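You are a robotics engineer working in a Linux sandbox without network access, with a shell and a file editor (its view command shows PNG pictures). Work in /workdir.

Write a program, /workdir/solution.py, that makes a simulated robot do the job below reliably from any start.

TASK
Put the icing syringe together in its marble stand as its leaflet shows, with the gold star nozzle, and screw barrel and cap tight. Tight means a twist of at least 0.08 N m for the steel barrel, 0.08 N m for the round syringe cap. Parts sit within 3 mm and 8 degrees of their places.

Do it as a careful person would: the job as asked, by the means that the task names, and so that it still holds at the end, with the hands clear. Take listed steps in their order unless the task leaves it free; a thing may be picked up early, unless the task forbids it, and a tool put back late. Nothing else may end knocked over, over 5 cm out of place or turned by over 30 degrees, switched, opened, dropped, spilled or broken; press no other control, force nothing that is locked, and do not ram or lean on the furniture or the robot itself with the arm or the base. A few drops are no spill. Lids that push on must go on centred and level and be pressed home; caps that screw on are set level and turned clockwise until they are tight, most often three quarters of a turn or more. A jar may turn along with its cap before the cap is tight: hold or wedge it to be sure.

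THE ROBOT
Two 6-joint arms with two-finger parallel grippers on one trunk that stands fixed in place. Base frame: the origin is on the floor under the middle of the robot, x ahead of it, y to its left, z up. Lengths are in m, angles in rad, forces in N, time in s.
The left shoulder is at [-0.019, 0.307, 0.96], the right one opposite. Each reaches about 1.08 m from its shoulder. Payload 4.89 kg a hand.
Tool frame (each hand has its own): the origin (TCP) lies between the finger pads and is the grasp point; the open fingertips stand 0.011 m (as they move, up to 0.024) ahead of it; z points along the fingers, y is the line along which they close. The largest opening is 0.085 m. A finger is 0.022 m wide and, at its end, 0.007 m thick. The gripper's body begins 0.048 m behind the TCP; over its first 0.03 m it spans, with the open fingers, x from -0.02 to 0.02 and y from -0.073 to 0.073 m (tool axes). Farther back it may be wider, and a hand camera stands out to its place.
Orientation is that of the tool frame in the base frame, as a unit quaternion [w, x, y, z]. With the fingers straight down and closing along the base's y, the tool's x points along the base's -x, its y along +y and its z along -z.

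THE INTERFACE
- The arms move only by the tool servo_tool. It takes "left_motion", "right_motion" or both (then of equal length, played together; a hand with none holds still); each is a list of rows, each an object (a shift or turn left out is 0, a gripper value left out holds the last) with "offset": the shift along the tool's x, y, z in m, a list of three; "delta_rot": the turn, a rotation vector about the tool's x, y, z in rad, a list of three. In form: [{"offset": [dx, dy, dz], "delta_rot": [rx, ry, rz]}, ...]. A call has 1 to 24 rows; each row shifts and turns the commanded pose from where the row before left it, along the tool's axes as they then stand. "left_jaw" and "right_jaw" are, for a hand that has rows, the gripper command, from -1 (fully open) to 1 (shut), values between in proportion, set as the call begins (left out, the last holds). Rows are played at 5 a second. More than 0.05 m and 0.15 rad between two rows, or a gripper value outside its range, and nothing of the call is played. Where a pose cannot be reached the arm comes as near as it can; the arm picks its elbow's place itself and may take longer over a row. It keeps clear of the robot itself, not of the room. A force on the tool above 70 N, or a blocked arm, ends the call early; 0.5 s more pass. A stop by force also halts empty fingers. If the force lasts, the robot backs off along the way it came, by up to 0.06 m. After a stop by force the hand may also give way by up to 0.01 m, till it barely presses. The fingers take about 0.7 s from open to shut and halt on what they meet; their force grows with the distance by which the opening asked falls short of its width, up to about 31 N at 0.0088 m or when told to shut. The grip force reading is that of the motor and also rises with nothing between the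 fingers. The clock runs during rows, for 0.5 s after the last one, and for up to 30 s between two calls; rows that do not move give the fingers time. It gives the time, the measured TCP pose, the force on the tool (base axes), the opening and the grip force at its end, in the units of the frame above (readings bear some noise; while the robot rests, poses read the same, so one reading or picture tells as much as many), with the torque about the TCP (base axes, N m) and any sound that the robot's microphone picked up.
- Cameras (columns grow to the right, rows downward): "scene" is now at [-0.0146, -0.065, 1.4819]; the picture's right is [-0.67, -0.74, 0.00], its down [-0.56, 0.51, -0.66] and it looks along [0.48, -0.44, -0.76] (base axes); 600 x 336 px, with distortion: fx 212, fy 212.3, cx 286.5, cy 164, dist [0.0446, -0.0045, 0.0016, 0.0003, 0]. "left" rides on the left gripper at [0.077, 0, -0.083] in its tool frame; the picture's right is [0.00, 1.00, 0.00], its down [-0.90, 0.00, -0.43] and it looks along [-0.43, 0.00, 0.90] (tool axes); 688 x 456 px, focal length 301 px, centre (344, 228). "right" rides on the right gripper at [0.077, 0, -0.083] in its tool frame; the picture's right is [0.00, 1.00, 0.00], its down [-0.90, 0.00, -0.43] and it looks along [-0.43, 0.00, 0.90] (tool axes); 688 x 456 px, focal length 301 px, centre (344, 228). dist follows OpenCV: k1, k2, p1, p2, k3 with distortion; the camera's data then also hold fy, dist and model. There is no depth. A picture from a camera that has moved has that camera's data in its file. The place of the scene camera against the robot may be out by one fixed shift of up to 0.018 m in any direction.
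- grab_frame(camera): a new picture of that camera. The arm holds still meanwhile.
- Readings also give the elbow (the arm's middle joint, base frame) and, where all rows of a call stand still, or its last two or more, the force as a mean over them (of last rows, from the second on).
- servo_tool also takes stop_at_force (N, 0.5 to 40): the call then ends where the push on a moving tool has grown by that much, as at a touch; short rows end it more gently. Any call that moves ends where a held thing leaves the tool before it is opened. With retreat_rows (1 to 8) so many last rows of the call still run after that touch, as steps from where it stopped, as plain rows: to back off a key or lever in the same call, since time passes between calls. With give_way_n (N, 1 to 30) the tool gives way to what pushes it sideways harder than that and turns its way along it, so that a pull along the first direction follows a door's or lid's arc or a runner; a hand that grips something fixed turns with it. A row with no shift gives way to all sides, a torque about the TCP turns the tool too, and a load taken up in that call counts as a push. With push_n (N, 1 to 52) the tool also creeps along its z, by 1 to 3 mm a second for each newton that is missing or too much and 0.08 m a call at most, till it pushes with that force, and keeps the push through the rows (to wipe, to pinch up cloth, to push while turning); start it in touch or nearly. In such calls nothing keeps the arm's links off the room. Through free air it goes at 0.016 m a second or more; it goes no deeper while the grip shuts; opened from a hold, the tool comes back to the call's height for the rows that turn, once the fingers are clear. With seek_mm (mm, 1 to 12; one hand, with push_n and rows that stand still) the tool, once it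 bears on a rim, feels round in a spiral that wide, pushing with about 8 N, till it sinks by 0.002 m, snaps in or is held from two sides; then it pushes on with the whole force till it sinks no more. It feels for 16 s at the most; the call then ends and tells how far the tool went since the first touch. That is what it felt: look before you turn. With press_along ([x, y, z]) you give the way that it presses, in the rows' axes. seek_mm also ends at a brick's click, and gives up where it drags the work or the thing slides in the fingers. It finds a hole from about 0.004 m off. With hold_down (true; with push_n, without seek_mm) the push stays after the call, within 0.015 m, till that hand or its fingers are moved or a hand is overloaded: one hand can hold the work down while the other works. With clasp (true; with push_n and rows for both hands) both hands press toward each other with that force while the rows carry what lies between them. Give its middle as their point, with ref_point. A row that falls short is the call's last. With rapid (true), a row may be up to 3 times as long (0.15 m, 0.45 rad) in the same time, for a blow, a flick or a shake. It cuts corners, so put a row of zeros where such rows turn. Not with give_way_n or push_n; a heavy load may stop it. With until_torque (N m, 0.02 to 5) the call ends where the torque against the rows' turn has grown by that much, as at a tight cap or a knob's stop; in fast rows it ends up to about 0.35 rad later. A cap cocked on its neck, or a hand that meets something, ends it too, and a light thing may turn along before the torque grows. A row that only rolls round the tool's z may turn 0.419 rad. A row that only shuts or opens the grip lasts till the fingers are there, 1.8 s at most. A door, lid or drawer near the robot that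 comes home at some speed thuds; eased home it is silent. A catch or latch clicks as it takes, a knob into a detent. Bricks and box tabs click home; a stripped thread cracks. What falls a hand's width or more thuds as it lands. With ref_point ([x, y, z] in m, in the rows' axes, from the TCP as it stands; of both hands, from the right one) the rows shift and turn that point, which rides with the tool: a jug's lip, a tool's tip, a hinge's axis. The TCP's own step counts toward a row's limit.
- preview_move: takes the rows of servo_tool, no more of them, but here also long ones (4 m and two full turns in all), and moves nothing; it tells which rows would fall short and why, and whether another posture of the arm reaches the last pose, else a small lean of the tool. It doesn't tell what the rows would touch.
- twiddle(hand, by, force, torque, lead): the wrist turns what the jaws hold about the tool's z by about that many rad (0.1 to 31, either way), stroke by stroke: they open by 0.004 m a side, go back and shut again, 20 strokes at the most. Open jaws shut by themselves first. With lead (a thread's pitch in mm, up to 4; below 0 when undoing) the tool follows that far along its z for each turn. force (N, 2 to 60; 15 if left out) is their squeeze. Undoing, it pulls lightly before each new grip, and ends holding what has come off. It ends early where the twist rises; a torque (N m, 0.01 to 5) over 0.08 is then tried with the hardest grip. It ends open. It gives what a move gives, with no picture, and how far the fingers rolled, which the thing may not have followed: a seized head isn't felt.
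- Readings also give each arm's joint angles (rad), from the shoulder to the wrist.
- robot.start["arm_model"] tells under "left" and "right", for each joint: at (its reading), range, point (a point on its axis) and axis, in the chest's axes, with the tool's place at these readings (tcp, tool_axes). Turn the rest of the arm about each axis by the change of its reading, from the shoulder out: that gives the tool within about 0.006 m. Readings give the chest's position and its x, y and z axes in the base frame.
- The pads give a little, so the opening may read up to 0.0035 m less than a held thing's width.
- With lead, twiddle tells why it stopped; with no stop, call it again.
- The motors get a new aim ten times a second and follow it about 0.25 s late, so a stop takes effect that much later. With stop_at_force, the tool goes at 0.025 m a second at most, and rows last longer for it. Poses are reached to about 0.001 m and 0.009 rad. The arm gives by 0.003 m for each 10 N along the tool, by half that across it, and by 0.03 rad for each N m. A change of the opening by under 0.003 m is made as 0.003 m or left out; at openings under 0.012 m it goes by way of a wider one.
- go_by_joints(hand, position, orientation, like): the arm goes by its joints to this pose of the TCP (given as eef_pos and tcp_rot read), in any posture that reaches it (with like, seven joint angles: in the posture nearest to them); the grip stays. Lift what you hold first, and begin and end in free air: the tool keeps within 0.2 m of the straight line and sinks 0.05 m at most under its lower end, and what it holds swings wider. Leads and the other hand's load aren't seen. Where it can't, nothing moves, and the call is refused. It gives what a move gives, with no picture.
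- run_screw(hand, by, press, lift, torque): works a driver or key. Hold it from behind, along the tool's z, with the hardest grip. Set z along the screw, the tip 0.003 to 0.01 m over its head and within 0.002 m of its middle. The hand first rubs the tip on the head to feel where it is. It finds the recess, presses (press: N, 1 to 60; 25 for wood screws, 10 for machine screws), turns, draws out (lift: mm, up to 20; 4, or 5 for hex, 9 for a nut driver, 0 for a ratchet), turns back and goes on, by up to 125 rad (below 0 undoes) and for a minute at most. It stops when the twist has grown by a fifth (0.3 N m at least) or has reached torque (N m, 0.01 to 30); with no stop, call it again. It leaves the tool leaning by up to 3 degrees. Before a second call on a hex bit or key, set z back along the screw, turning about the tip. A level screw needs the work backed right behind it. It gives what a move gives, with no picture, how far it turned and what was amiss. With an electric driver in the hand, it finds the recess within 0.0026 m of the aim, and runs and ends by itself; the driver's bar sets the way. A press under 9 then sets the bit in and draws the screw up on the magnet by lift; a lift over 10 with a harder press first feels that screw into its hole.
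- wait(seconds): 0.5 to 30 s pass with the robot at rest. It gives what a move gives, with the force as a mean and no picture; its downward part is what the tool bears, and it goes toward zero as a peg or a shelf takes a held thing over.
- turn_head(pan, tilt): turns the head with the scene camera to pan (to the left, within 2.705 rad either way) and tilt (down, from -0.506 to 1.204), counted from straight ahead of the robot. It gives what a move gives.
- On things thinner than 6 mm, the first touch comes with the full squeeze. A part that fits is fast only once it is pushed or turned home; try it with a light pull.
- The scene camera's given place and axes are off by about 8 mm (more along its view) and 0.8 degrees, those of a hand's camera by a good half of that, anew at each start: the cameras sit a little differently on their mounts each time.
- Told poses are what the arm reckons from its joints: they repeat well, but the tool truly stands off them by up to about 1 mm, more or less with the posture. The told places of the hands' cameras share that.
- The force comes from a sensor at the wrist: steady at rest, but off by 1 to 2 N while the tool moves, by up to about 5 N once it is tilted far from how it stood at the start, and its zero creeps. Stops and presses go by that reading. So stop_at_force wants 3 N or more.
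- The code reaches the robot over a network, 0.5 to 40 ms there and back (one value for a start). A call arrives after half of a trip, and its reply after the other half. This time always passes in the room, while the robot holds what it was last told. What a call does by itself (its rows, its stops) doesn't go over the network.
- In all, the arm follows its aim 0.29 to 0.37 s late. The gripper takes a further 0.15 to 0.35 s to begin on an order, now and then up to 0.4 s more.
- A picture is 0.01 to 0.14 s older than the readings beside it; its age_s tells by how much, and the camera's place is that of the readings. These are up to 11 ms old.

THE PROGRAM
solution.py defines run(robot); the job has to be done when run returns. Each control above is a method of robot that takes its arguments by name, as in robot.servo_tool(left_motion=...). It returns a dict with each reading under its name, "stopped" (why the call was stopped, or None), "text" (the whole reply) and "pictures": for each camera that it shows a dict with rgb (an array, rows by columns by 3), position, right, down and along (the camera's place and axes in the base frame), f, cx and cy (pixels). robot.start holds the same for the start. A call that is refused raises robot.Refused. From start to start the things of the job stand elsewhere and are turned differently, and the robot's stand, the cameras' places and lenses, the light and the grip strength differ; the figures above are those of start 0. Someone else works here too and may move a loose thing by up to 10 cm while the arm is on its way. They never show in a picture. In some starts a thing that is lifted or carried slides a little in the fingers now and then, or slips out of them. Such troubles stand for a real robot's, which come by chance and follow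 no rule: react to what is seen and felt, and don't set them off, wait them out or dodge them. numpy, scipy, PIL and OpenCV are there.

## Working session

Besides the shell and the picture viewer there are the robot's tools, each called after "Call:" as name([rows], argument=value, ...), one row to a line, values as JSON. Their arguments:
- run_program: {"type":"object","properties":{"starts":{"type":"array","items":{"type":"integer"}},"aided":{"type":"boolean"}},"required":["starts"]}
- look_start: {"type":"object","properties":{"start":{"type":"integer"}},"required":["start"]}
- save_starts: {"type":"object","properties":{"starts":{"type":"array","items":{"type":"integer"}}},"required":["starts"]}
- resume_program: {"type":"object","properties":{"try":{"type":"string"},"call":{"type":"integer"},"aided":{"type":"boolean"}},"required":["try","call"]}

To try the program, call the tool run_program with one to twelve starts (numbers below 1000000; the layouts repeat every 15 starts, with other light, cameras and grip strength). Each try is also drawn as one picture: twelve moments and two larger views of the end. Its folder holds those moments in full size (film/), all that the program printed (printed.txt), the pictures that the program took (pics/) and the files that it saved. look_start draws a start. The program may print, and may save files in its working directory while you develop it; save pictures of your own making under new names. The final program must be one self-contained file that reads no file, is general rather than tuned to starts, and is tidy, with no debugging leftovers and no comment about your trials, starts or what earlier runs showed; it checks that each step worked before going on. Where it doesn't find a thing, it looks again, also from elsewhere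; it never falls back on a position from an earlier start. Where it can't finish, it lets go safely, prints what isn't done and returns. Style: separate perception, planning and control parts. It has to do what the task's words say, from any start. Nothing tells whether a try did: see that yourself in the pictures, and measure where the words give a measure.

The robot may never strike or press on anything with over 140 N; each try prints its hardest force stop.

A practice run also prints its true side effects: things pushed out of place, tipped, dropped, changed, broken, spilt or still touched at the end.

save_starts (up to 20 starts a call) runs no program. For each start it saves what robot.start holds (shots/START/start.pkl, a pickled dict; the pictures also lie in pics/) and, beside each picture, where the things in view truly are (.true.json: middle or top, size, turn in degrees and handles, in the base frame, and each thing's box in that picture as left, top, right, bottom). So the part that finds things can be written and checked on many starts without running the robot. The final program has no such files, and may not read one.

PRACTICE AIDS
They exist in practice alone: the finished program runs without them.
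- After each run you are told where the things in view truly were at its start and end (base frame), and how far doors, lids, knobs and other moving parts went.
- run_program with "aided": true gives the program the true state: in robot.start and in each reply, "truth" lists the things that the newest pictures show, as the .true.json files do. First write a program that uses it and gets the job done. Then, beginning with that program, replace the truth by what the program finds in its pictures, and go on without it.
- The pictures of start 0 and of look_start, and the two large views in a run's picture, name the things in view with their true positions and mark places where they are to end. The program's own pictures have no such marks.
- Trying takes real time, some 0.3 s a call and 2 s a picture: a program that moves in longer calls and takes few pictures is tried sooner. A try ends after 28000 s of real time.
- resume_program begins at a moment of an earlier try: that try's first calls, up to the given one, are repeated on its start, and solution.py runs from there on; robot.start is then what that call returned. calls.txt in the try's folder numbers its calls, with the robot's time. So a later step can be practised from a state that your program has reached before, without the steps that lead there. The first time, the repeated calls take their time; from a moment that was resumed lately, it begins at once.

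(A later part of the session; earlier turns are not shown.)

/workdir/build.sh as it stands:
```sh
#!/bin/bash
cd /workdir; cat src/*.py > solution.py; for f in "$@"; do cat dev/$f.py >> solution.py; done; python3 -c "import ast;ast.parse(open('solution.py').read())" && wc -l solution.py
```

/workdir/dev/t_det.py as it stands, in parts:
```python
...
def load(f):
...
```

Call:
run_program(starts=[130,131,132,133,134,135,136,137,138,139])

```text
start 130: the program ran to its end; ended at 541 s after 289 calls; force stops 0; side effects: none; picture: runs/036_start130/film.png
truly, at the start (base frame, m): marble syringe stand middle [0.785, -0.047, 0.765], turned 132.0 degrees; six-sided collar middle [0.533, -0.041, 0.754], turned 76.0 degrees; star nozzle middle [0.626, -0.1, 0.759], turned -89.0 degrees; plunger middle [0.611, -0.006, 0.809], turned 140.0 degrees; steel barrel middle [0.746, -0.23, 0.762], turned 56.0 degrees; round syringe cap middle [0.889, -0.144, 0.749], turned -16.0 degrees; plain nozzle middle [0.668, 0.159, 0.767], turned -45.0 degrees; nozzle block middle [0.647, 0.138, 0.758], turned -45.0 degrees; icing syringe leaflet middle [0.913, 0.176, 0.873], turned -47.0 degrees
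truly, at the end (base frame, m): marble syringe stand middle [0.785, -0.047, 0.765], turned 132.0 degrees; six-sided collar middle [0.785, -0.047, 0.79], turned 69.0 degrees; star nozzle middle [0.785, -0.047, 0.771], turned -104.0 degrees; plunger middle [0.785, -0.047, 0.86], turned 127.0 degrees; steel barrel middle [0.785, -0.047, 0.833], turned -113.0 degrees; round syringe cap middle [0.785, -0.047, 0.881], turned 165.0 degrees; icing syringe leaflet middle [0.913, 0.176, 0.873], turned -47.0 degrees; plain nozzle middle [0.668, 0.159, 0.767], turned -45.0 degrees; nozzle block middle [0.647, 0.138, 0.758], turned -45.0 degrees; hulled strawberry middle [0.881, -0.28, 0.761], turned 165.0 degrees; small red velvet cake middle [1.029, -0.223, 0.787], turned -45.0 degrees; hulled strawberry middle [0.839, -0.322, 0.761], turned -45.0 degrees; hulled strawberry middle [0.919, -0.318, 0.761], turned -125.0 degrees; hulled strawberry middle [0.877, -0.361, 0.761], turned 25.0 degrees; strawberry plate middle [0.898, -0.339, 0.744], turned -45.0 degrees
Looking again: the barrel is no longer where it was.
The syringe is assembled; barrel and cap are tight.

start 131: the program ran to its end; ended at 484 s after 251 calls; force stops 0; side effects: none; picture: runs/036_start131/film.png
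truly, at the start (base frame, m): marble syringe stand middle [0.746, -0.053, 0.765], turned 66.0 degrees; six-sided collar middle [0.558, 0.01, 0.754], turned 45.0 degrees; star nozzle middle [0.621, -0.094, 0.759], turned -22.0 degrees; plunger middle [0.885, -0.016, 0.809], turned -95.0 degrees; steel barrel middle [0.849, -0.213, 0.762], turned -25.0 degrees; round syringe cap middle [0.918, -0.114, 0.749], turned -54.0 degrees; plain nozzle middle [0.704, 0.124, 0.767], turned -45.0 degrees; nozzle block middle [0.682, 0.103, 0.758], turned -45.0 degrees; hulled strawberry middle [0.874, -0.358, 0.761], turned -45.0 degrees; hulled strawberry middle [0.912, -0.396, 0.761], turned 25.0 degrees; hulled strawberry middle [0.916, -0.315, 0.761], turned 165.0 degrees; strawberry plate middle [0.933, -0.375, 0.744], turned -45.0 degrees; hulled strawberry middle [0.95, -0.434, 0.761], turned 95.0 degrees; hulled strawberry middle [0.955, -0.354, 0.761], turned -125.0 degrees; hulled strawberry middle [0.993, -0.392, 0.761], turned -55.0 degrees; icing syringe leaflet middle [1.023, 0.106, 0.873], turned -42.0 degrees
truly, at the end (base frame, m): marble syringe stand middle [0.746, -0.053, 0.765], turned 66.0 degrees; six-sided collar middle [0.746, -0.053, 0.79], turned 63.0 degrees; star nozzle middle [0.746, -0.053, 0.771], turned -9.0 degrees; plunger middle [0.745, -0.053, 0.86], turned -95.0 degrees; steel barrel middle [0.746, -0.053, 0.833], turned -28.0 degrees; round syringe cap middle [0.746, -0.053, 0.881], turned -171.0 degrees; plain nozzle middle [0.704, 0.124, 0.767], turned -45.0 degrees; nozzle block middle [0.682, 0.103, 0.758], turned -45.0 degrees; icing syringe leaflet middle [1.023, 0.106, 0.873], turned -42.0 degrees; hulled strawberry middle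 [0.916, -0.315, 0.761], turned 165.0 degrees; hulled strawberry middle [0.874, -0.358, 0.761], turned -45.0 degrees
The syringe is assembled; barrel and cap are tight.

start 132: the program ran to its end; ended at 490 s after 265 calls; force stops 0; side effects: none; picture: runs/036_start132/film.png
truly, at the start (base frame, m): marble syringe stand middle [0.629, -0.519, 0.765], turned -155.0 degrees; six-sided collar middle [0.637, -0.4, 0.754], turned -89.0 degrees; star nozzle middle [0.514, -0.348, 0.759], turned -157.0 degrees; plunger middle [0.68, -0.668, 0.809], turned -174.0 degrees; steel barrel middle [0.469, -0.497, 0.762], turned 109.0 degrees; round syringe cap middle [0.505, -0.663, 0.749], turned 129.0 degrees; hulled strawberry middle [0.465, -0.771, 0.761], turned -90.0 degrees; hulled strawberry middle [0.525, -0.771, 0.761], turned 120.0 degrees; hulled strawberry middle [0.465, -0.825, 0.761], turned -20.0 degrees; hulled strawberry middle [0.525, -0.825, 0.761], turned -170.0 degrees; strawberry plate middle [0.495, -0.825, 0.744], turned -90.0 degrees; hulled strawberry middle [0.465, -0.879, 0.761], turned 50.0 degrees; hulled strawberry middle [0.525, -0.879, 0.761], turned -100.0 degrees; plain nozzle middle [0.685, -0.31, 0.767], turned -90.0 degrees; nozzle block middle [0.655, -0.31, 0.758], turned -90.0 degrees; small red velvet cake middle [0.67, -0.835, 0.787], turned -90.0 degrees
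truly, at the end (base frame, m): marble syringe stand middle [0.629, -0.519, 0.765], turned -155.0 degrees; six-sided collar middle [0.629, -0.519, 0.79], turned 22.0 degrees; star nozzle middle [0.629, -0.519, 0.771], turned -154.0 degrees; plunger middle [0.629, -0.519, 0.86], turned 171.0 degrees; steel barrel middle [0.629, -0.519, 0.833], turned -44.0 degrees; round syringe cap middle [0.629, -0.519, 0.881], turned -52.0 degrees; icing syringe leaflet middle [0.874, -0.563, 0.873], turned -87.0 degrees; plain nozzle middle [0.685, -0.31, 0.767], turned -90.0 degrees; nozzle block middle [0.655, -0.31, 0.758], turned -90.0 degrees; hulled strawberry middle [0.525, -0.771, 0.761], turned 120.0 degrees; small red velvet cake middle [0.67, -0.835, 0.787], turned -90.0 degrees; hulled strawberry middle [0.465, -0.771, 0.761], turned -90.0 degrees; hulled strawberry middle [0.525, -0.825, 0.761], turned -170.0 degrees; strawberry plate middle [0.495, -0.825, 0.744], turned -90.0 degrees
The syringe is assembled; barrel and cap are tight.

start 133: the program ran to its end; ended at 428 s after 235 calls; force stops 0; side effects: none; picture: runs/036_start133/film.png
truly, at the start (base frame, m): marble syringe stand middle [0.863, -0.164, 0.765], turned 41.0 degrees; six-sided collar middle [0.518, -0.04, 0.754], turned 89.0 degrees; star nozzle middle [0.627, -0.041, 0.759], turned -17.0 degrees; plunger middle [0.725, -0.288, 0.809], turned 74.0 degrees; steel barrel middle [0.725, -0.125, 0.762], turned -167.0 degrees; round syringe cap middle [0.655, -0.219, 0.749], turned 152.0 degrees; hulled strawberry middle [0.803, -0.357, 0.761], turned -45.0 degrees; plain nozzle middle [0.633, 0.124, 0.767], turned -45.0 degrees; hulled strawberry middle [0.842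, -0.396, 0.761], turned 25.0 degrees; nozzle block middle [0.612, 0.103, 0.758], turned -45.0 degrees; hulled strawberry middle [0.88, -0.434, 0.761], turned 95.0 degrees; hulled strawberry middle [0.846, -0.315, 0.761], turned 165.0 degrees; strawberry plate middle [0.863, -0.374, 0.744], turned -45.0 degrees; hulled strawberry middle [0.884, -0.353, 0.761], turned -125.0 degrees; hulled strawberry middle [0.922, -0.391, 0.761], turned -55.0 degrees
truly, at the end (base frame, m): marble syringe stand middle [0.863, -0.164, 0.765], turned 41.0 degrees; six-sided collar middle [0.863, -0.164, 0.79], turned 38.0 degrees; star nozzle middle [0.863, -0.163, 0.771], turned -18.0 degrees; plunger middle [0.862, -0.164, 0.86], turned 75.0 degrees; steel barrel middle [0.863, -0.164, 0.833], turned -38.0 degrees; round syringe cap middle [0.863, -0.164, 0.881], turned -26.0 degrees; hulled strawberry middle [0.846, -0.315, 0.761], turned 165.0 degrees; small red velvet cake middle [0.994, -0.258, 0.787], turned -45.0 degrees; hulled strawberry middle [0.803, -0.357, 0.761], turned -45.0 degrees; hulled strawberry middle [0.884, -0.353, 0.761], turned -125.0 degrees; hulled strawberry middle [0.842, -0.396, 0.761], turned 25.0 degrees; icing syringe leaflet middle [0.931, 0.107, 0.873], turned -31.0 degrees; strawberry plate middle [0.863, -0.374, 0.744], turned -45.0 degrees; hulled strawberry middle [0.922, -0.391, 0.761], turned -55.0 degrees; hulled strawberry middle [0.88, -0.434, 0.761], turned 95.0 degrees; plain nozzle middle [0.633, 0.124, 0.767], turned -45.0 degrees
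The syringe is assembled; barrel and cap are tight.

start 134: the program ran to its end; ended at 441 s after 245 calls; force stops 0; side effects: none; picture: runs/036_start134/film.png
truly, at the start (base frame, m): marble syringe stand middle [0.763, 0.063, 0.765], turned -4.0 degrees; six-sided collar middle [0.541, 0.054, 0.754], turned -113.0 degrees; star nozzle middle [0.66, -0.096, 0.759], turned -178.0 degrees; plunger middle [0.593, 0.0, 0.809], turned -30.0 degrees; steel barrel middle [0.967, -0.068, 0.762], turned -60.0 degrees; round syringe cap middle [0.747, -0.193, 0.749], turned 83.0 degrees; plain nozzle middle [0.704, 0.194, 0.767], turned -45.0 degrees; nozzle block middle [0.682, 0.173, 0.758], turned -45.0 degrees
truly, at the end (base frame, m): marble syringe stand middle [0.763, 0.063, 0.765], turned -4.0 degrees; six-sided collar middle [0.763, 0.063, 0.79], turned -128.0 degrees; star nozzle middle [0.763, 0.062, 0.771], turned 154.0 degrees; plunger middle [0.763, 0.062, 0.86], turned -23.0 degrees; steel barrel middle [0.763, 0.063, 0.833], turned 43.0 degrees; round syringe cap middle [0.763, 0.063, 0.881], turned -97.0 degrees; plain nozzle middle [0.704, 0.194, 0.767], turned -45.0 degrees; nozzle block middle [0.682, 0.173, 0.758], turned -45.0 degrees; icing syringe leaflet middle [1.029, 0.153, 0.873], turned -45.0 degrees
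The syringe is assembled; barrel and cap are tight.

start 135: the program ran to its end; ended at 454 s after 240 calls; force stops 0; side effects: none; picture: runs/036_start135/film.png
truly, at the start (base frame, m): marble syringe stand middle [0.597, -0.551, 0.765], turned -5.0 degrees; six-sided collar middle [0.568, -0.368, 0.754], turned 111.0 degrees; star nozzle middle [0.455, -0.335, 0.759], turned 81.0 degrees; plunger middle [0.737, -0.519, 0.809], turned -121.0 degrees; steel barrel middle [0.509, -0.447, 0.762], turned -180.0 degrees; round syringe cap middle [0.699, -0.665, 0.749], turned -60.0 degrees; hulled strawberry middle [0.515, -0.771, 0.761], turned -90.0 degrees; hulled strawberry middle [0.575, -0.771, 0.761], turned 120.0 degrees; hulled strawberry middle [0.515, -0.825, 0.761], turned -20.0 degrees; strawberry plate middle [0.545, -0.825, 0.744], turned -90.0 degrees; hulled strawberry middle [0.575, -0.825, 0.761], turned -170.0 degrees; hulled strawberry middle [0.515, -0.879, 0.761], turned 50.0 degrees; hulled strawberry middle [0.575, -0.879, 0.761], turned -100.0 degrees
truly, at the end (base frame, m): marble syringe stand middle [0.597, -0.55, 0.765], turned -6.0 degrees; six-sided collar middle [0.597, -0.55, 0.79], turned 51.0 degrees; star nozzle middle [0.597, -0.551, 0.771], turned 62.0 degrees; plunger middle [0.597, -0.551, 0.86], turned -134.0 degrees; steel barrel middle [0.597, -0.55, 0.833], turned 81.0 degrees; round syringe cap middle [0.597, -0.55, 0.881], turned -177.0 degrees; hulled strawberry middle [0.575, -0.771, 0.761], turned 120.0 degrees; hulled strawberry middle [0.515, -0.771, 0.761], turned -90.0 degrees; hulled strawberry middle [0.575, -0.825, 0.761], turned -170.0 degrees; plain nozzle middle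 [0.735, -0.31, 0.767], turned -90.0 degrees; nozzle block middle [0.705, -0.31, 0.758], turned -90.0 degrees; small red velvet cake middle [0.72, -0.835, 0.787], turned -90.0 degrees; hulled strawberry middle [0.515, -0.825, 0.761], turned -20.0 degrees; icing syringe leaflet middle [0.948, -0.524, 0.873], turned -75.0 degrees; strawberry plate middle [0.545, -0.825, 0.744], turned -90.0 degrees; hulled strawberry middle [0.515, -0.879, 0.761], turned 50.0 degrees
The syringe is assembled; barrel and cap are tight.

start 136: the program ran to its end; ended at 490 s after 272 calls; force stops 0; side effects: none; picture: runs/036_start136/film.png
truly, at the start (base frame, m): marble syringe stand middle [0.865, -0.089, 0.765], turned -70.0 degrees; six-sided collar middle [0.708, -0.323, 0.754], turned 32.0 degrees; star nozzle middle [0.774, 0.085, 0.759], turned 133.0 degrees; plunger middle [0.796, -0.276, 0.809], turned -147.0 degrees; steel barrel middle [0.581, -0.091, 0.762], turned 179.0 degrees; round syringe cap middle [0.647, -0.173, 0.749], turned 137.0 degrees; plain nozzle middle [0.668, 0.088, 0.767], turned -45.0 degrees; nozzle block middle [0.647, 0.067, 0.758], turned -45.0 degrees; hulled strawberry middle [0.839, -0.393, 0.761], turned -45.0 degrees; hulled strawberry middle [0.881, -0.351, 0.761], turned 165.0 degrees
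truly, at the end (base frame, m): marble syringe stand middle [0.865, -0.089, 0.765], turned -70.0 degrees; six-sided collar middle [0.865, -0.089, 0.79], turned 47.0 degrees; star nozzle middle [0.865, -0.089, 0.771], turned 110.0 degrees; plunger middle [0.864, -0.089, 0.86], turned -140.0 degrees; steel barrel middle [0.865, -0.089, 0.833], turned 36.0 degrees; round syringe cap middle [0.865, -0.089, 0.881], turned -20.0 degrees; icing syringe leaflet middle [0.978, 0.09, 0.873], turned -43.0 degrees; plain nozzle middle [0.668, 0.088, 0.767], turned -45.0 degrees; nozzle block middle [0.647, 0.067, 0.758], turned -45.0 degrees; hulled strawberry middle [0.881, -0.351, 0.761], turned 165.0 degrees; small red velvet cake middle [1.029, -0.293, 0.787], turned -45.0 degrees; hulled strawberry middle [0.919, -0.389, 0.761], turned -125.0 degrees; strawberry plate middle [0.898, -0.41, 0.744], turned -45.0 degrees
Looking again: the star nozzle is no longer where it was.
The syringe is assembled; barrel and cap are tight.

start 137: the program ran to its end; ended at 616 s after 332 calls; force stops 0; side effects: none; picture: runs/036_start137/film.png
truly, at the start (base frame, m): marble syringe stand middle [0.676, 0.025, 0.765], turned 132.0 degrees; six-sided collar middle [0.535, 0.097, 0.754], turned 128.0 degrees; star nozzle middle [0.681, 0.261, 0.759], turned -81.0 degrees; plunger middle [0.866, 0.042, 0.809], turned -31.0 degrees; steel barrel middle [0.85, -0.078, 0.762], turned 37.0 degrees; round syringe cap middle [0.497, -0.016, 0.749], turned -143.0 degrees; plain nozzle middle [0.633, 0.194, 0.767], turned -45.0 degrees; nozzle block middle [0.612, 0.173, 0.758], turned -45.0 degrees; icing syringe leaflet middle [0.903, 0.25, 0.873],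 turned -48.0 degrees; hulled strawberry middle [0.803, -0.287, 0.761], turned -45.0 degrees
truly, at the end (base frame, m): marble syringe stand middle [0.676, 0.025, 0.765], turned 132.0 degrees; six-sided collar middle [0.676, 0.025, 0.79], turned 68.0 degrees; star nozzle middle [0.675, 0.025, 0.771], turned -106.0 degrees; plunger middle [0.675, 0.025, 0.86], turned -56.0 degrees; steel barrel middle [0.676, 0.025, 0.833], turned -16.0 degrees; round syringe cap middle [0.676, 0.025, 0.881], turned 63.0 degrees; plain nozzle middle [0.633, 0.194, 0.767], turned -45.0 degrees; nozzle block middle [0.612, 0.173, 0.758], turned -45.0 degrees; icing syringe leaflet middle [0.903, 0.25, 0.873], turned -48.0 degrees; hulled strawberry middle [0.846, -0.245, 0.761], turned 165.0 degrees; hulled strawberry middle [0.803, -0.287, 0.761], turned -45.0 degrees
Looking again: the star nozzle slipped out of the fingers.
Looking again: the barrel slipped out of the fingers.
The syringe is assembled; barrel and cap are tight.

start 138: the program ran to its end; ended at 536 s after 287 calls; force stops 0; side effects: none; picture: runs/036_start138/film.png
truly, at the start (base frame, m): marble syringe stand middle [0.653, -0.517, 0.765], turned -94.0 degrees; six-sided collar middle [0.515, -0.518, 0.754], turned -11.0 degrees; star nozzle middle [0.515, -0.378, 0.759], turned 64.0 degrees; plunger middle [0.779, -0.626, 0.809], turned 44.0 degrees; steel barrel middle [0.78, -0.473, 0.762], turned -60.0 degrees; round syringe cap middle [0.505, -0.63, 0.749], turned 165.0 degrees; hulled strawberry middle [0.515, -0.821, 0.761], turned -90.0 degrees; hulled strawberry middle [0.575, -0.821, 0.761], turned 120.0 degrees; nozzle block middle [0.705, -0.36, 0.758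], turned -90.0 degrees; hulled strawberry middle [0.515, -0.875, 0.761], turned -20.0 degrees; plain nozzle middle [0.735, -0.36, 0.767], turned -90.0 degrees
truly, at the end (base frame, m): marble syringe stand middle [0.653, -0.517, 0.765], turned -94.0 degrees; six-sided collar middle [0.653, -0.517, 0.79], turned 22.0 degrees; star nozzle middle [0.653, -0.517, 0.771], turned 48.0 degrees; plunger middle [0.653, -0.517, 0.86], turned 35.0 degrees; steel barrel middle [0.653, -0.517, 0.833], turned 6.0 degrees; round syringe cap middle [0.653, -0.517, 0.881], turned -43.0 degrees; plain nozzle middle [0.735, -0.36, 0.767], turned -90.0 degrees; nozzle block middle [0.705, -0.36, 0.758], turned -90.0 degrees; icing syringe leaflet middle [0.946, -0.535, 0.873], turned -90.0 degrees; hulled strawberry middle [0.575, -0.821, 0.761], turned 120.0 degrees; hulled strawberry middle [0.515, -0.821, 0.761], turned -90.0 degrees
Looking again: the cap is no longer where it was.
The syringe is assembled; barrel and cap are tight.

start 139: the program ran to its end; ended at 430 s after 240 calls; force stops 0; side effects: none; picture: runs/036_start139/film.png
truly, at the start (base frame, m): marble syringe stand middle [0.81, -0.008, 0.765], turned -36.0 degrees; six-sided collar middle [0.617, 0.063, 0.754], turned -87.0 degrees; star nozzle middle [0.774, 0.154, 0.759], turned -35.0 degrees; plunger middle [0.884, 0.07, 0.809], turned -75.0 degrees; steel barrel middle [0.547, -0.027, 0.762], turned 106.0 degrees; round syringe cap middle [0.877, -0.108, 0.749], turned 112.0 degrees; plain nozzle middle [0.704, 0.194, 0.767], turned -45.0 degrees; nozzle block middle [0.682, 0.173, 0.758], turned -45.0 degrees
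truly, at the end (base frame, m): marble syringe stand middle [0.81, -0.008, 0.765], turned -36.0 degrees; six-sided collar middle [0.81, -0.008, 0.79], turned -99.0 degrees; star nozzle middle [0.809, -0.009, 0.771], turned -43.0 degrees; plunger middle [0.809, -0.008, 0.86], turned -73.0 degrees; steel barrel middle [0.81, -0.008, 0.833], turned -28.0 degrees; round syringe cap middle [0.81, -0.008, 0.881], turned -47.0 degrees; plain nozzle middle [0.704, 0.194, 0.767], turned -45.0 degrees; nozzle block middle [0.682, 0.173, 0.758], turned -45.0 degrees; icing syringe leaflet middle [0.97, 0.205, 0.873], turned -43.0 degrees; hulled strawberry middle [0.916, -0.245, 0.761], turned 165.0 degrees; hulled strawberry middle [0.874, -0.287, 0.761], turned -45.0 degrees; hulled strawberry middle [0.955, -0.283, 0.761], turned -125.0 degrees; small red velvet cake middle [1.064, -0.187, 0.787], turned -45.0 degrees; hulled strawberry middle [0.912, -0.325, 0.761], turned 25.0 degrees
The syringe is assembled; barrel and cap are tight.
```

```bash
cd /workdir; ls runs/036_start137; ls runs/036_start137/film
```

```text
calls.txt
film
film.png
pics
printed.txt
solution.py
00_0s.png
01_27s.png
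02_61s.png
03_88s.png
04_116s.png
05_150s.png
06_197s.png
07_255s.png
08_322s.png
09_401s.png
10_500s.png
11_616s.png
```

View /workdir/runs/036_start137/film.png

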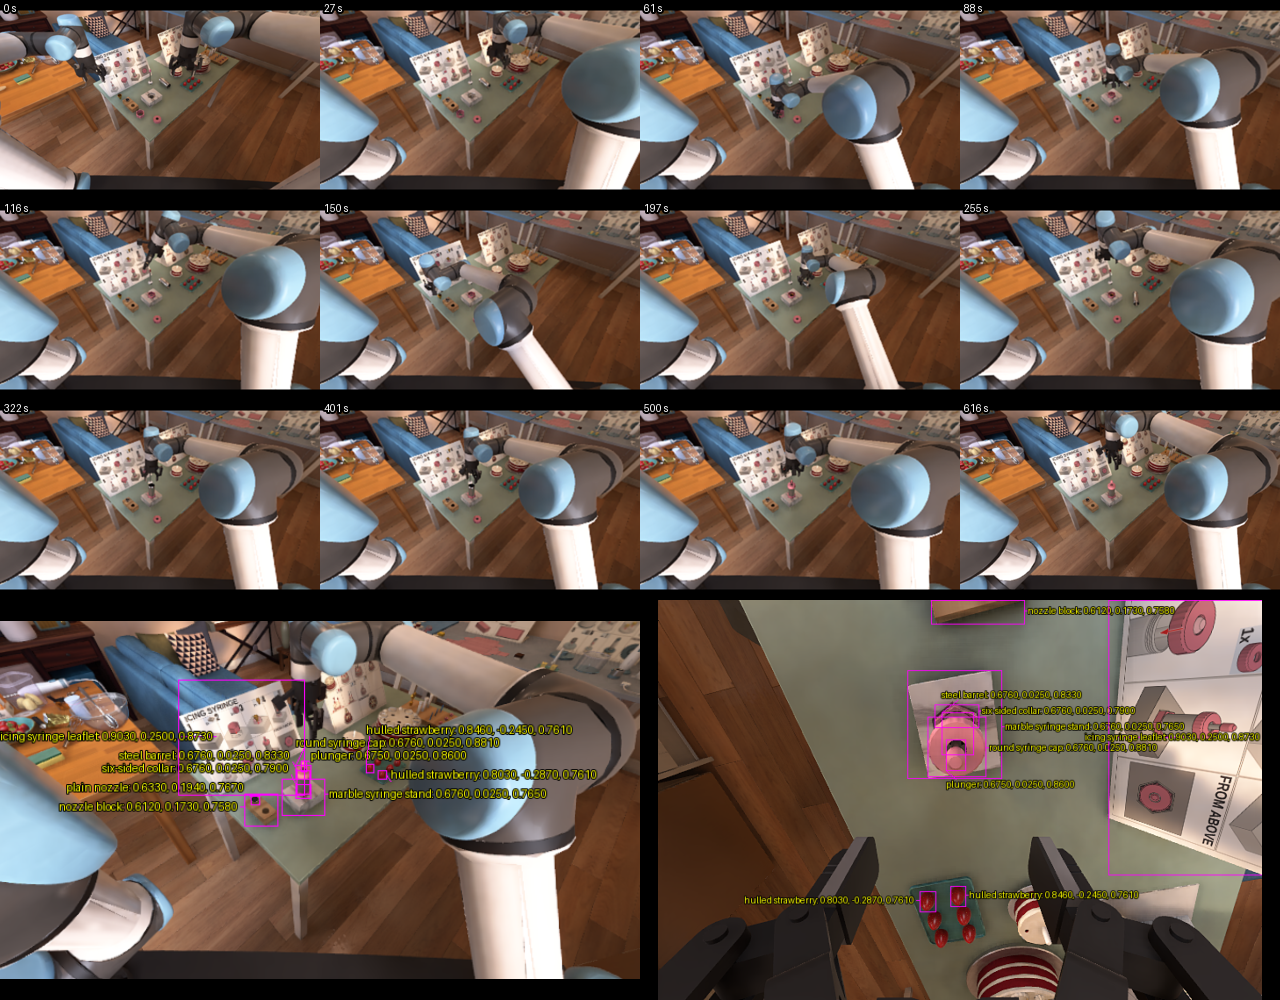

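Call:
run_program(starts=[140,141,142,143,144,145,146,147,148,149,150,151])

```text
start 140: the program ran to its end; ended at 455 s after 251 calls; force stops 0; side effects: none; picture: runs/037_start140/film.png
truly, at the start (base frame, m): marble syringe stand middle [0.567, -0.481, 0.765], turned 175.0 degrees; six-sided collar middle [0.429, -0.379, 0.754], turned 151.0 degrees; star nozzle middle [0.535, -0.374, 0.759], turned -85.0 degrees; plunger middle [0.72, -0.669, 0.809], turned 23.0 degrees; steel barrel middle [0.423, -0.559, 0.762], turned -61.0 degrees; round syringe cap middle [0.52, -0.635, 0.749], turned 180.0 degrees; nozzle block middle [0.655, -0.36, 0.758], turned -90.0 degrees; plain nozzle middle [0.685, -0.36, 0.767], turned -90.0 degrees
truly, at the end (base frame, m): marble syringe stand middle [0.567, -0.481, 0.765], turned 175.0 degrees; six-sided collar middle [0.567, -0.481, 0.79], turned 172.0 degrees; star nozzle middle [0.567, -0.481, 0.771], turned -151.0 degrees; plunger middle [0.567, -0.482, 0.86], turned 9.0 degrees; steel barrel middle [0.567, -0.481, 0.833], turned -53.0 degrees; round syringe cap middle [0.567, -0.481, 0.881], turned -1.0 degrees; plain nozzle middle [0.685, -0.36, 0.767], turned -90.0 degrees; nozzle block middle [0.655, -0.36, 0.758], turned -90.0 degrees; icing syringe leaflet middle [0.894, -0.563, 0.873], turned -91.0 degrees; hulled strawberry middle [0.525, -0.821, 0.761], turned 120.0 degrees
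The syringe is assembled; barrel and cap are tight.

start 141: the program ran to its end; ended at 435 s after 233 calls; force stops 0; side effects: none; picture: runs/037_start141/film.png
truly, at the start (base frame, m): marble syringe stand middle [0.784, 0.032, 0.765], turned 148.0 degrees; six-sided collar middle [0.612, 0.021, 0.754], turned 41.0 degrees; star nozzle middle [0.737, 0.135, 0.759], turned 131.0 degrees; plunger middle [0.902, -0.177, 0.809], turned -169.0 degrees; steel barrel middle [0.668, -0.073, 0.762], turned -6.0 degrees; round syringe cap middle [0.503, 0.033, 0.749], turned 11.0 degrees; plain nozzle middle [0.668, 0.159, 0.767], turned -45.0 degrees; nozzle block middle [0.647, 0.138, 0.758], turned -45.0 degrees; hulled strawberry middle [0.839, -0.322, 0.761], turned -45.0 degrees
truly, at the end (base frame, m): marble syringe stand middle [0.784, 0.032, 0.765], turned 148.0 degrees; six-sided collar middle [0.784, 0.032, 0.79], turned 25.0 degrees; star nozzle middle [0.784, 0.032, 0.771], turned 158.0 degrees; plunger middle [0.784, 0.031, 0.86], turned -171.0 degrees; steel barrel middle [0.784, 0.032, 0.833], turned -6.0 degrees; round syringe cap middle [0.784, 0.032, 0.881], turned 175.0 degrees; plain nozzle middle [0.668, 0.159, 0.767], turned -45.0 degrees; nozzle block middle [0.647, 0.138, 0.758], turned -45.0 degrees; icing syringe leaflet middle [0.928, 0.178, 0.873], turned -41.0 degrees; hulled strawberry middle [0.881, -0.28, 0.761], turned 165.0 degrees
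The syringe is assembled; barrel and cap are tight.

start 142: the program ran to its end; ended at 483 s after 271 calls; force stops 0; side effects: none; picture: runs/037_start142/film.png
truly, at the start (base frame, m): marble syringe stand middle [0.846, -0.17, 0.765], turned 114.0 degrees; six-sided collar middle [0.618, -0.01, 0.754], turned -71.0 degrees; star nozzle middle [0.611, 0.107, 0.759], turned 128.0 degrees; plunger middle [0.871, -0.005, 0.809], turned -96.0 degrees; steel barrel middle [0.85, 0.133, 0.762], turned 125.0 degrees; round syringe cap middle [0.742, -0.056, 0.749], turned 120.0 degrees; plain nozzle middle [0.739, 0.159, 0.767], turned -45.0 degrees; nozzle block middle [0.718, 0.138, 0.758], turned -45.0 degrees; hulled strawberry middle [0.909, -0.322, 0.761], turned -45.0 degrees; hulled strawberry middle [0.948, -0.361, 0.761], turned 25.0 degrees; hulled strawberry middle [0.952, -0.28, 0.761], turned 165.0 degrees; strawberry plate middle [0.969, -0.339, 0.744], turned -45.0 degrees; hulled strawberry middle [0.986, -0.399, 0.761], turned 95.0 degrees; hulled strawberry middle [0.99, -0.318, 0.761], turned -125.0 degrees; hulled strawberry middle [1.028, -0.356, 0.761], turned -55.0 degrees
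truly, at the end (base frame, m): marble syringe stand middle [0.846, -0.171, 0.765], turned 114.0 degrees; six-sided collar middle [0.846, -0.17, 0.79], turned -69.0 degrees; star nozzle middle [0.846, -0.17, 0.771], turned 45.0 degrees; plunger middle [0.845, -0.171, 0.86], turned -112.0 degrees; steel barrel middle [0.846, -0.17, 0.833], turned 111.0 degrees; round syringe cap middle [0.846, -0.17, 0.881], turned -62.0 degrees; hulled strawberry middle [0.952, -0.28, 0.761], turned 165.0 degrees; hulled strawberry middle [0.909, -0.322, 0.761], turned -45.0 degrees; hulled strawberry middle [0.99, -0.318, 0.761], turned -125.0 degrees; hulled strawberry middle [0.948, -0.361, 0.761], turned 25.0 degrees; small red velvet cake middle [1.1, -0.223, 0.787], turned -45.0 degrees; strawberry plate middle [0.969, -0.339, 0.744], turned -45.0 degrees; hulled strawberry middle [1.028, -0.356, 0.761], turned -55.0 degrees; hulled strawberry middle [0.986, -0.399, 0.761], turned 95.0 degrees; plain nozzle middle [0.739, 0.159, 0.767], turned -45.0 degrees; nozzle block middle [0.718, 0.138, 0.758], turned -45.0 degrees
Looking again: the star nozzle is no longer where it was.
The syringe is assembled; barrel and cap are tight.

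start 143: the program ran to its end; ended at 485 s after 247 calls; force stops 0; side effects: none; picture: runs/037_start143/film.png
truly, at the start (base frame, m): marble syringe stand middle [0.755, -0.04, 0.765], turned 133.0 degrees; six-sided collar middle [0.631, -0.017, 0.754], turned -138.0 degrees; star nozzle middle [0.863, -0.164, 0.759], turned 135.0 degrees; plunger middle [0.854, 0.122, 0.809], turned -117.0 degrees; steel barrel middle [0.71, -0.177, 0.762], turned 110.0 degrees; round syringe cap middle [0.91, -0.086, 0.749], turned 81.0 degrees; plain nozzle middle [0.704, 0.124, 0.767], turned -45.0 degrees; hulled strawberry middle [0.874, -0.357, 0.761], turned -45.0 degrees; nozzle block middle [0.682, 0.103, 0.758], turned -45.0 degrees; hulled strawberry middle [0.912, -0.396, 0.761], turned 25.0 degrees; hulled strawberry middle [0.917, -0.315, 0.761], turned 165.0 degrees; strawberry plate middle [0.934, -0.374, 0.744], turned -45.0 degrees; hulled strawberry middle [0.951, -0.434, 0.761], turned 95.0 degrees; hulled strawberry middle [0.955, -0.353, 0.761], turned -125.0 degrees; hulled strawberry middle [0.993, -0.391, 0.761], turned -55.0 degrees
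truly, at the end (base frame, m): marble syringe stand middle [0.755, -0.04, 0.765], turned 133.0 degrees; six-sided collar middle [0.755, -0.04, 0.79], turned -110.0 degrees; star nozzle middle [0.756, -0.039, 0.771], turned 147.0 degrees; plunger middle [0.755, -0.039, 0.86], turned -105.0 degrees; steel barrel middle [0.755, -0.04, 0.833], turned 110.0 degrees; round syringe cap middle [0.755, -0.04, 0.881], turned -97.0 degrees; plain nozzle middle [0.704, 0.124, 0.767], turned -45.0 degrees; nozzle block middle [0.682, 0.103, 0.758], turned -45.0 degrees; icing syringe leaflet middle [0.996, 0.183, 0.873], turned -43.0 degrees; hulled strawberry middle [0.917, -0.315, 0.761], turned 165.0 degrees; hulled strawberry middle [0.874, -0.357, 0.761], turned -45.0 degrees
The syringe is assembled; barrel and cap are tight.

start 144: the program ran to its end; ended at 438 s after 242 calls; force stops 0; side effects: none; picture: runs/037_start144/film.png
truly, at the start (base frame, m): marble syringe stand middle [0.833, -0.052, 0.765], turned -64.0 degrees; six-sided collar middle [0.67, -0.248, 0.754], turned -69.0 degrees; star nozzle middle [0.838, -0.224, 0.759], turned 60.0 degrees; plunger middle [0.783, -0.185, 0.809], turned -113.0 degrees; steel barrel middle [0.755, -0.334, 0.762], turned -81.0 degrees; round syringe cap middle [0.575, -0.088, 0.749], turned -111.0 degrees; plain nozzle middle [0.704, 0.053, 0.767], turned -45.0 degrees; nozzle block middle [0.682, 0.032, 0.758], turned -45.0 degrees; hulled strawberry middle [0.874, -0.428, 0.761], turned -45.0 degrees; hulled strawberry middle [0.917, -0.386, 0.761], turned 165.0 degrees; hulled strawberry middle [0.912, -0.466, 0.761], turned 25.0 degrees; strawberry plate middle [0.934, -0.445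, 0.744], turned -45.0 degrees; hulled strawberry middle [0.955, -0.424, 0.761], turned -125.0 degrees; icing syringe leaflet middle [1.007, 0.073, 0.873], turned -46.0 degrees
truly, at the end (base frame, m): marble syringe stand middle [0.833, -0.052, 0.765], turned -64.0 degrees; six-sided collar middle [0.833, -0.052, 0.79], turned -67.0 degrees; star nozzle middle [0.833, -0.053, 0.771], turned 18.0 degrees; plunger middle [0.834, -0.052, 0.86], turned -116.0 degrees; steel barrel middle [0.833, -0.052, 0.833], turned -20.0 degrees; round syringe cap middle [0.833, -0.052, 0.881], turned 53.0 degrees; plain nozzle middle [0.704, 0.053, 0.767], turned -45.0 degrees; nozzle block middle [0.682, 0.032, 0.758], turned -45.0 degrees; icing syringe leaflet middle [1.007, 0.073, 0.873], turned -46.0 degrees
The syringe is assembled; barrel and cap are tight.

start 145: the program ran to its end; ended at 542 s after 296 calls; force stops 0; side effects: none; picture: runs/037_start145/film.png
truly, at the start (base frame, m): marble syringe stand middle [0.785, -0.047, 0.765], turned 132.0 degrees; six-sided collar middle [0.533, -0.041, 0.754], turned 76.0 degrees; star nozzle middle [0.626, -0.1, 0.759], turned -89.0 degrees; plunger middle [0.611, -0.006, 0.809], turned 141.0 degrees; steel barrel middle [0.746, -0.229, 0.762], turned 56.0 degrees; round syringe cap middle [0.889, -0.144, 0.749], turned -16.0 degrees; plain nozzle middle [0.668, 0.159, 0.767], turned -45.0 degrees; nozzle block middle [0.647, 0.138, 0.758], turned -45.0 degrees; hulled strawberry middle [0.839, -0.322, 0.761], turned -45.0 degrees; hulled strawberry middle [0.877, -0.36, 0.761], turned 25.0 degrees; hulled strawberry middle [0.881, -0.28, 0.761], turned 165.0 degrees; strawberry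 plate middle [0.898, -0.339, 0.744], turned -45.0 degrees; hulled strawberry middle [0.915, -0.398, 0.761], turned 95.0 degrees; hulled strawberry middle [0.919, -0.318, 0.761], turned -125.0 degrees; icing syringe leaflet middle [0.913, 0.176, 0.873], turned -47.0 degrees; hulled strawberry middle [0.958, -0.356, 0.761], turned -55.0 degrees
truly, at the end (base frame, m): marble syringe stand middle [0.785, -0.047, 0.765], turned 132.0 degrees; six-sided collar middle [0.785, -0.047, 0.79], turned 9.0 degrees; star nozzle middle [0.786, -0.047, 0.771], turned -93.0 degrees; plunger middle [0.785, -0.047, 0.86], turned 133.0 degrees; steel barrel middle [0.785, -0.047, 0.833], turned 24.0 degrees; round syringe cap middle [0.785, -0.047, 0.881], turned 125.0 degrees; icing syringe leaflet middle [0.913, 0.176, 0.873], turned -47.0 degrees; plain nozzle middle [0.668, 0.159, 0.767], turned -45.0 degrees; nozzle block middle [0.647, 0.138, 0.758], turned -45.0 degrees; hulled strawberry middle [0.881, -0.28, 0.761], turned 165.0 degrees; small red velvet cake middle [1.029, -0.222, 0.787], turned -45.0 degrees; hulled strawberry middle [0.839, -0.322, 0.761], turned -45.0 degrees; hulled strawberry middle [0.919, -0.318, 0.761], turned -125.0 degrees; strawberry plate middle [0.898, -0.339, 0.744], turned -45.0 degrees; hulled strawberry middle [0.877, -0.36, 0.761], turned 25.0 degrees
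Looking again: the cap is no longer where it was.
The syringe is assembled; barrel and cap are tight.

start 146: the program ran to its end; ended at 560 s after 295 calls; force stops 0; side effects: none; picture: runs/037_start146/film.png
truly, at the start (base frame, m): marble syringe stand middle [0.746, -0.052, 0.765], turned 66.0 degrees; six-sided collar middle [0.558, 0.01, 0.754], turned 45.0 degrees; star nozzle middle [0.622, -0.093, 0.759], turned -22.0 degrees; plunger middle [0.885, -0.016, 0.809], turned -95.0 degrees; steel barrel middle [0.849, -0.213, 0.762], turned -25.0 degrees; round syringe cap middle [0.918, -0.114, 0.749], turned -54.0 degrees; plain nozzle middle [0.704, 0.124, 0.767], turned -45.0 degrees; nozzle block middle [0.682, 0.103, 0.758], turned -45.0 degrees; hulled strawberry middle [0.874, -0.357, 0.761], turned -45.0 degrees; hulled strawberry middle [0.912, -0.396, 0.761], turned 25.0 degrees; hulled strawberry middle [0.951, -0.434, 0.761], turned 95.0 degrees; hulled strawberry middle [0.917, -0.315, 0.761], turned 165.0 degrees; strawberry plate middle [0.934, -0.374, 0.744], turned -45.0 degrees; hulled strawberry middle [0.955, -0.353, 0.761], turned -125.0 degrees; hulled strawberry middle [0.993, -0.391, 0.761], turned -55.0 degrees
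truly, at the end (base frame, m): marble syringe stand middle [0.746, -0.052, 0.765], turned 66.0 degrees; six-sided collar middle [0.746, -0.052, 0.79], turned 63.0 degrees; star nozzle middle [0.747, -0.052, 0.771], turned -26.0 degrees; plunger middle [0.746, -0.053, 0.86], turned -97.0 degrees; steel barrel middle [0.746, -0.052, 0.833], turned -27.0 degrees; round syringe cap middle [0.746, -0.052, 0.881], turned 51.0 degrees; plain nozzle middle [0.704, 0.124, 0.767], turned -45.0 degrees; nozzle block middle [0.682, 0.103, 0.758], turned -45.0 degrees; icing syringe leaflet middle [1.023, 0.106, 0.873], turned -42.0 degrees; hulled strawberry middle [0.917, -0.315, 0.761], turned 165.0 degrees; hulled strawberry middle [0.874, -0.357, 0.761], turned -45.0 degrees
Looking again: the collar is no longer where it was.
The syringe is assembled; barrel and cap are tight.

start 147: the program ran to its end; ended at 488 s after 259 calls; force stops 0; side effects: none; picture: runs/037_start147/film.png
truly, at the start (base frame, m): marble syringe stand middle [0.629, -0.519, 0.765], turned -155.0 degrees; six-sided collar middle [0.637, -0.4, 0.754], turned -89.0 degrees; star nozzle middle [0.514, -0.348, 0.759], turned -157.0 degrees; plunger middle [0.68, -0.668, 0.809], turned -174.0 degrees; steel barrel middle [0.469, -0.497, 0.762], turned 109.0 degrees; round syringe cap middle [0.505, -0.663, 0.749], turned 129.0 degrees; nozzle block middle [0.655, -0.31, 0.758], turned -90.0 degrees; plain nozzle middle [0.685, -0.31, 0.767], turned -90.0 degrees; hulled strawberry middle [0.465, -0.771, 0.761], turned -90.0 degrees; hulled strawberry middle [0.525, -0.771, 0.761], turned 120.0 degrees; hulled strawberry middle [0.465, -0.825, 0.761], turned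 -20.0 degrees; hulled strawberry middle [0.525, -0.825, 0.761], turned -170.0 degrees
truly, at the end (base frame, m): marble syringe stand middle [0.629, -0.519, 0.765], turned -155.0 degrees; six-sided collar middle [0.629, -0.519, 0.79], turned 22.0 degrees; star nozzle middle [0.629, -0.519, 0.771], turned -152.0 degrees; plunger middle [0.629, -0.518, 0.86], turned -179.0 degrees; steel barrel middle [0.629, -0.519, 0.833], turned -40.0 degrees; round syringe cap middle [0.629, -0.519, 0.881], turned -107.0 degrees; icing syringe leaflet middle [0.874, -0.563, 0.873], turned -87.0 degrees; plain nozzle middle [0.685, -0.31, 0.767], turned -90.0 degrees; nozzle block middle [0.655, -0.31, 0.758], turned -90.0 degrees; hulled strawberry middle [0.525, -0.771, 0.761], turned 120.0 degrees; small red velvet cake middle [0.67, -0.835, 0.787], turned -90.0 degrees; hulled strawberry middle [0.465, -0.771, 0.761], turned -90.0 degrees; hulled strawberry middle [0.525, -0.825, 0.761], turned -170.0 degrees; strawberry plate middle [0.495, -0.825, 0.744], turned -90.0 degrees; hulled strawberry middle [0.465, -0.825, 0.761], turned -20.0 degrees
The syringe is assembled; barrel and cap are tight.

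start 148: the program ran to its end; ended at 485 s after 263 calls; force stops 0; side effects: none; picture: runs/037_start148/film.png
truly, at the start (base frame, m): marble syringe stand middle [0.863, -0.164, 0.765], turned 41.0 degrees; six-sided collar middle [0.518, -0.04, 0.754], turned 89.0 degrees; star nozzle middle [0.627, -0.041, 0.759], turned -17.0 degrees; plunger middle [0.725, -0.289, 0.809], turned 74.0 degrees; steel barrel middle [0.725, -0.125, 0.762], turned -167.0 degrees; round syringe cap middle [0.655, -0.22, 0.749], turned 152.0 degrees; plain nozzle middle [0.633, 0.124, 0.767], turned -45.0 degrees; nozzle block middle [0.612, 0.103, 0.758], turned -45.0 degrees; hulled strawberry middle [0.803, -0.358, 0.761], turned -45.0 degrees
truly, at the end (base frame, m): marble syringe stand middle [0.863, -0.164, 0.765], turned 41.0 degrees; six-sided collar middle [0.863, -0.164, 0.79], turned 38.0 degrees; star nozzle middle [0.863, -0.164, 0.771], turned -22.0 degrees; plunger middle [0.862, -0.164, 0.86], turned 57.0 degrees; steel barrel middle [0.863, -0.164, 0.833], turned -32.0 degrees; round syringe cap middle [0.863, -0.164, 0.881], turned -43.0 degrees; hulled strawberry middle [0.846, -0.315, 0.761], turned 165.0 degrees; small red velvet cake middle [0.993, -0.258, 0.787], turned -45.0 degrees; hulled strawberry middle [0.803, -0.358, 0.761], turned -45.0 degrees; hulled strawberry middle [0.884, -0.354, 0.761], turned -125.0 degrees; hulled strawberry middle [0.841, -0.396, 0.761], turned 25.0 degrees; strawberry plate middle [0.863, -0.375, 0.744], turned -45.0 degrees; icing syringe leaflet middle [0.931, 0.107, 0.873], turned -31.0 degrees; hulled strawberry middle [0.922, -0.392, 0.761], turned -55.0 degrees; hulled strawberry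 middle [0.88, -0.434, 0.761], turned 95.0 degrees; plain nozzle middle [0.633, 0.124, 0.767], turned -45.0 degrees
Looking again: the collar is no longer where it was.
The syringe is assembled; barrel and cap are tight.

start 149: the program ran to its end; ended at 457 s after 259 calls; force stops 0; side effects: none; picture: runs/037_start149/film.png
truly, at the start (base frame, m): marble syringe stand middle [0.763, 0.063, 0.765], turned -4.0 degrees; six-sided collar middle [0.541, 0.054, 0.754], turned -113.0 degrees; star nozzle middle [0.66, -0.095, 0.759], turned -178.0 degrees; plunger middle [0.593, 0.0, 0.809], turned -30.0 degrees; steel barrel middle [0.967, -0.067, 0.762], turned -60.0 degrees; round syringe cap middle [0.747, -0.193, 0.749], turned 83.0 degrees; plain nozzle middle [0.703, 0.195, 0.767], turned -45.0 degrees; hulled strawberry middle [0.874, -0.287, 0.761], turned -45.0 degrees; nozzle block middle [0.682, 0.174, 0.758], turned -45.0 degrees; hulled strawberry middle [0.912, -0.325, 0.761], turned 25.0 degrees; hulled strawberry middle [0.917, -0.244, 0.761], turned 165.0 degrees; hulled strawberry middle [0.95, -0.363, 0.761], turned 95.0 degrees; strawberry plate middle [0.934, -0.304, 0.744], turned -45.0 degrees; hulled strawberry middle [0.955, -0.282, 0.761], turned -125.0 degrees; hulled strawberry middle [0.993, -0.321, 0.761], turned -55.0 degrees
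truly, at the end (base frame, m): marble syringe stand middle [0.763, 0.063, 0.765], turned -5.0 degrees; six-sided collar middle [0.763, 0.063, 0.79], turned -128.0 degrees; star nozzle middle [0.763, 0.062, 0.771], turned 161.0 degrees; plunger middle [0.762, 0.063, 0.86], turned -38.0 degrees; steel barrel middle [0.763, 0.063, 0.833], turned 50.0 degrees; round syringe cap middle [0.763, 0.063, 0.881], turned -101.0 degrees; plain nozzle middle [0.703, 0.195, 0.767], turned -45.0 degrees; nozzle block middle [0.682, 0.174, 0.758], turned -45.0 degrees; icing syringe leaflet middle [1.029, 0.153, 0.873], turned -45.0 degrees
The syringe is assembled; barrel and cap are tight.

start 150: the program ran to its end; ended at 505 s after 270 calls; force stops 0; side effects: none; picture: runs/037_start150/film.png
truly, at the start (base frame, m): marble syringe stand middle [0.597, -0.551, 0.765], turned -5.0 degrees; six-sided collar middle [0.568, -0.368, 0.754], turned 111.0 degrees; star nozzle middle [0.455, -0.335, 0.759], turned 81.0 degrees; plunger middle [0.737, -0.519, 0.809], turned -121.0 degrees; steel barrel middle [0.509, -0.447, 0.762], turned -180.0 degrees; round syringe cap middle [0.699, -0.665, 0.749], turned -60.0 degrees; hulled strawberry middle [0.515, -0.771, 0.761], turned -90.0 degrees
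truly, at the end (base frame, m): marble syringe stand middle [0.597, -0.551, 0.765], turned -5.0 degrees; six-sided collar middle [0.597, -0.551, 0.79], turned 52.0 degrees; star nozzle middle [0.596, -0.55, 0.771], turned 20.0 degrees; plunger middle [0.597, -0.551, 0.86], turned -123.0 degrees; steel barrel middle [0.597, -0.551, 0.833], turned 127.0 degrees; round syringe cap middle [0.597, -0.551, 0.881], turned 101.0 degrees; hulled strawberry middle [0.575, -0.771, 0.761], turned 120.0 degrees; hulled strawberry middle [0.515, -0.771, 0.761], turned -90.0 degrees; plain nozzle middle [0.735, -0.31, 0.767], turned -90.0 degrees; nozzle block middle [0.705, -0.31, 0.758], turned -90.0 degrees; hulled strawberry middle [0.575, -0.825, 0.761], turned -170.0 degrees; icing syringe leaflet middle [0.947, -0.524, 0.873], turned -75.0 degrees; small red velvet cake middle [0.72, -0.835, 0.787], turned -90.0 degrees; hulled strawberry middle [0.515, -0.825, 0.761], turned -20.0 degrees; strawberry plate middle [0.545, -0.825, 0.744], turned -90.0 degrees; hulled strawberry middle [0.515, -0.879, 0.761], turned 50.0 degrees
Looking again: the star nozzle is no longer where it was.
The syringe is assembled; barrel and cap are tight.

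start 151: the program ran to its end; ended at 442 s after 239 calls; force stops 0; side effects: none; picture: runs/037_start151/film.png
truly, at the start (base frame, m): marble syringe stand middle [0.865, -0.088, 0.765], turned -70.0 degrees; six-sided collar middle [0.709, -0.323, 0.754], turned 32.0 degrees; star nozzle middle [0.774, 0.085, 0.759], turned 133.0 degrees; plunger middle [0.796, -0.276, 0.809], turned -147.0 degrees; steel barrel middle [0.581, -0.091, 0.762], turned 179.0 degrees; round syringe cap middle [0.647, -0.173, 0.749], turned 137.0 degrees; plain nozzle middle [0.668, 0.089, 0.767], turned -45.0 degrees; nozzle block middle [0.647, 0.067, 0.758], turned -45.0 degrees; hulled strawberry middle [0.839, -0.393, 0.761], turned -45.0 degrees; hulled strawberry middle [0.881, -0.35, 0.761], turned 165.0 degrees; hulled strawberry middle [0.877, -0.431, 0.761], turned 25.0 degrees; hulled strawberry middle [0.919, -0.389, 0.761], turned -125.0 degrees; strawberry plate middle [0.898, -0.41, 0.744], turned -45.0 degrees; icing syringe leaflet middle [0.978, 0.091, 0.873], turned -43.0 degrees; hulled strawberry middle [0.915, -0.469, 0.761], turned 95.0 degrees
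truly, at the end (base frame, m): marble syringe stand middle [0.865, -0.088, 0.765], turned -70.0 degrees; six-sided collar middle [0.865, -0.088, 0.79], turned 47.0 degrees; star nozzle middle [0.865, -0.088, 0.771], turned 98.0 degrees; plunger middle [0.865, -0.088, 0.86], turned -132.0 degrees; steel barrel middle [0.865, -0.088, 0.833], turned 31.0 degrees; round syringe cap middle [0.865, -0.088, 0.881], turned 5.0 degrees; icing syringe leaflet middle [0.978, 0.091, 0.873], turned -43.0 degrees; plain nozzle middle [0.668, 0.089, 0.767], turned -45.0 degrees; nozzle block middle [0.647, 0.067, 0.758], turned -45.0 degrees; hulled strawberry middle [0.881, -0.35, 0.761], turned 165.0 degrees; small red velvet cake middle [1.029, -0.293, 0.787], turned -45.0 degrees; hulled strawberry middle [0.839, -0.393, 0.761], turned -45.0 degrees; hulled strawberry middle [0.919, -0.389, 0.761], turned -125.0 degrees; strawberry plate middle [0.898, -0.41, 0.744], turned -45.0 degrees
The syringe is assembled; barrel and cap are tight.
```

```bash
cd /workdir
cat > /tmp/tw.py <<'EOF'
import pickle,glob,numpy as np
for d in sorted(glob.glob('/workdir/runs/035_*')):
    f=open(d+'/replies.pkl','rb'); pickle.load(f); best={}
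    while True:
        try: n,k,g=pickle.load(f)
        except EOFError: break
        if n!='servo_tool' or isinstance(g,str): continue
        s='right' if 'right_motion' in k else 'left'
        r=k[s+'_motion']
        if len(r)==1 and 0.015<r[0].get('delta_rot',[0,0,0])[2]<0.035:
            key='barrel' if g[s+'_finger_gap']<0.048 else 'cap'
            best[key]=round(float(g[s+'_moment'][2]),2)
    print(d[-8:],best)
EOF
python3 /tmp/tw.py; ./build.sh debug stress
```

```text
start118 {'barrel': 0.3, 'cap': 0.34}
start122 {'barrel': 0.48, 'cap': 0.57}
start123 {'barrel': 0.28, 'cap': 0.4}
start124 {'barrel': 0.41, 'cap': 0.44}
start125 {'barrel': 0.23, 'cap': 0.28}
start126 {'barrel': 0.21, 'cap': 0.2}
start127 {'barrel': 0.2, 'cap': 0.45}
start128 {'barrel': 0.42, 'cap': 0.59}
2104 solution.py
```

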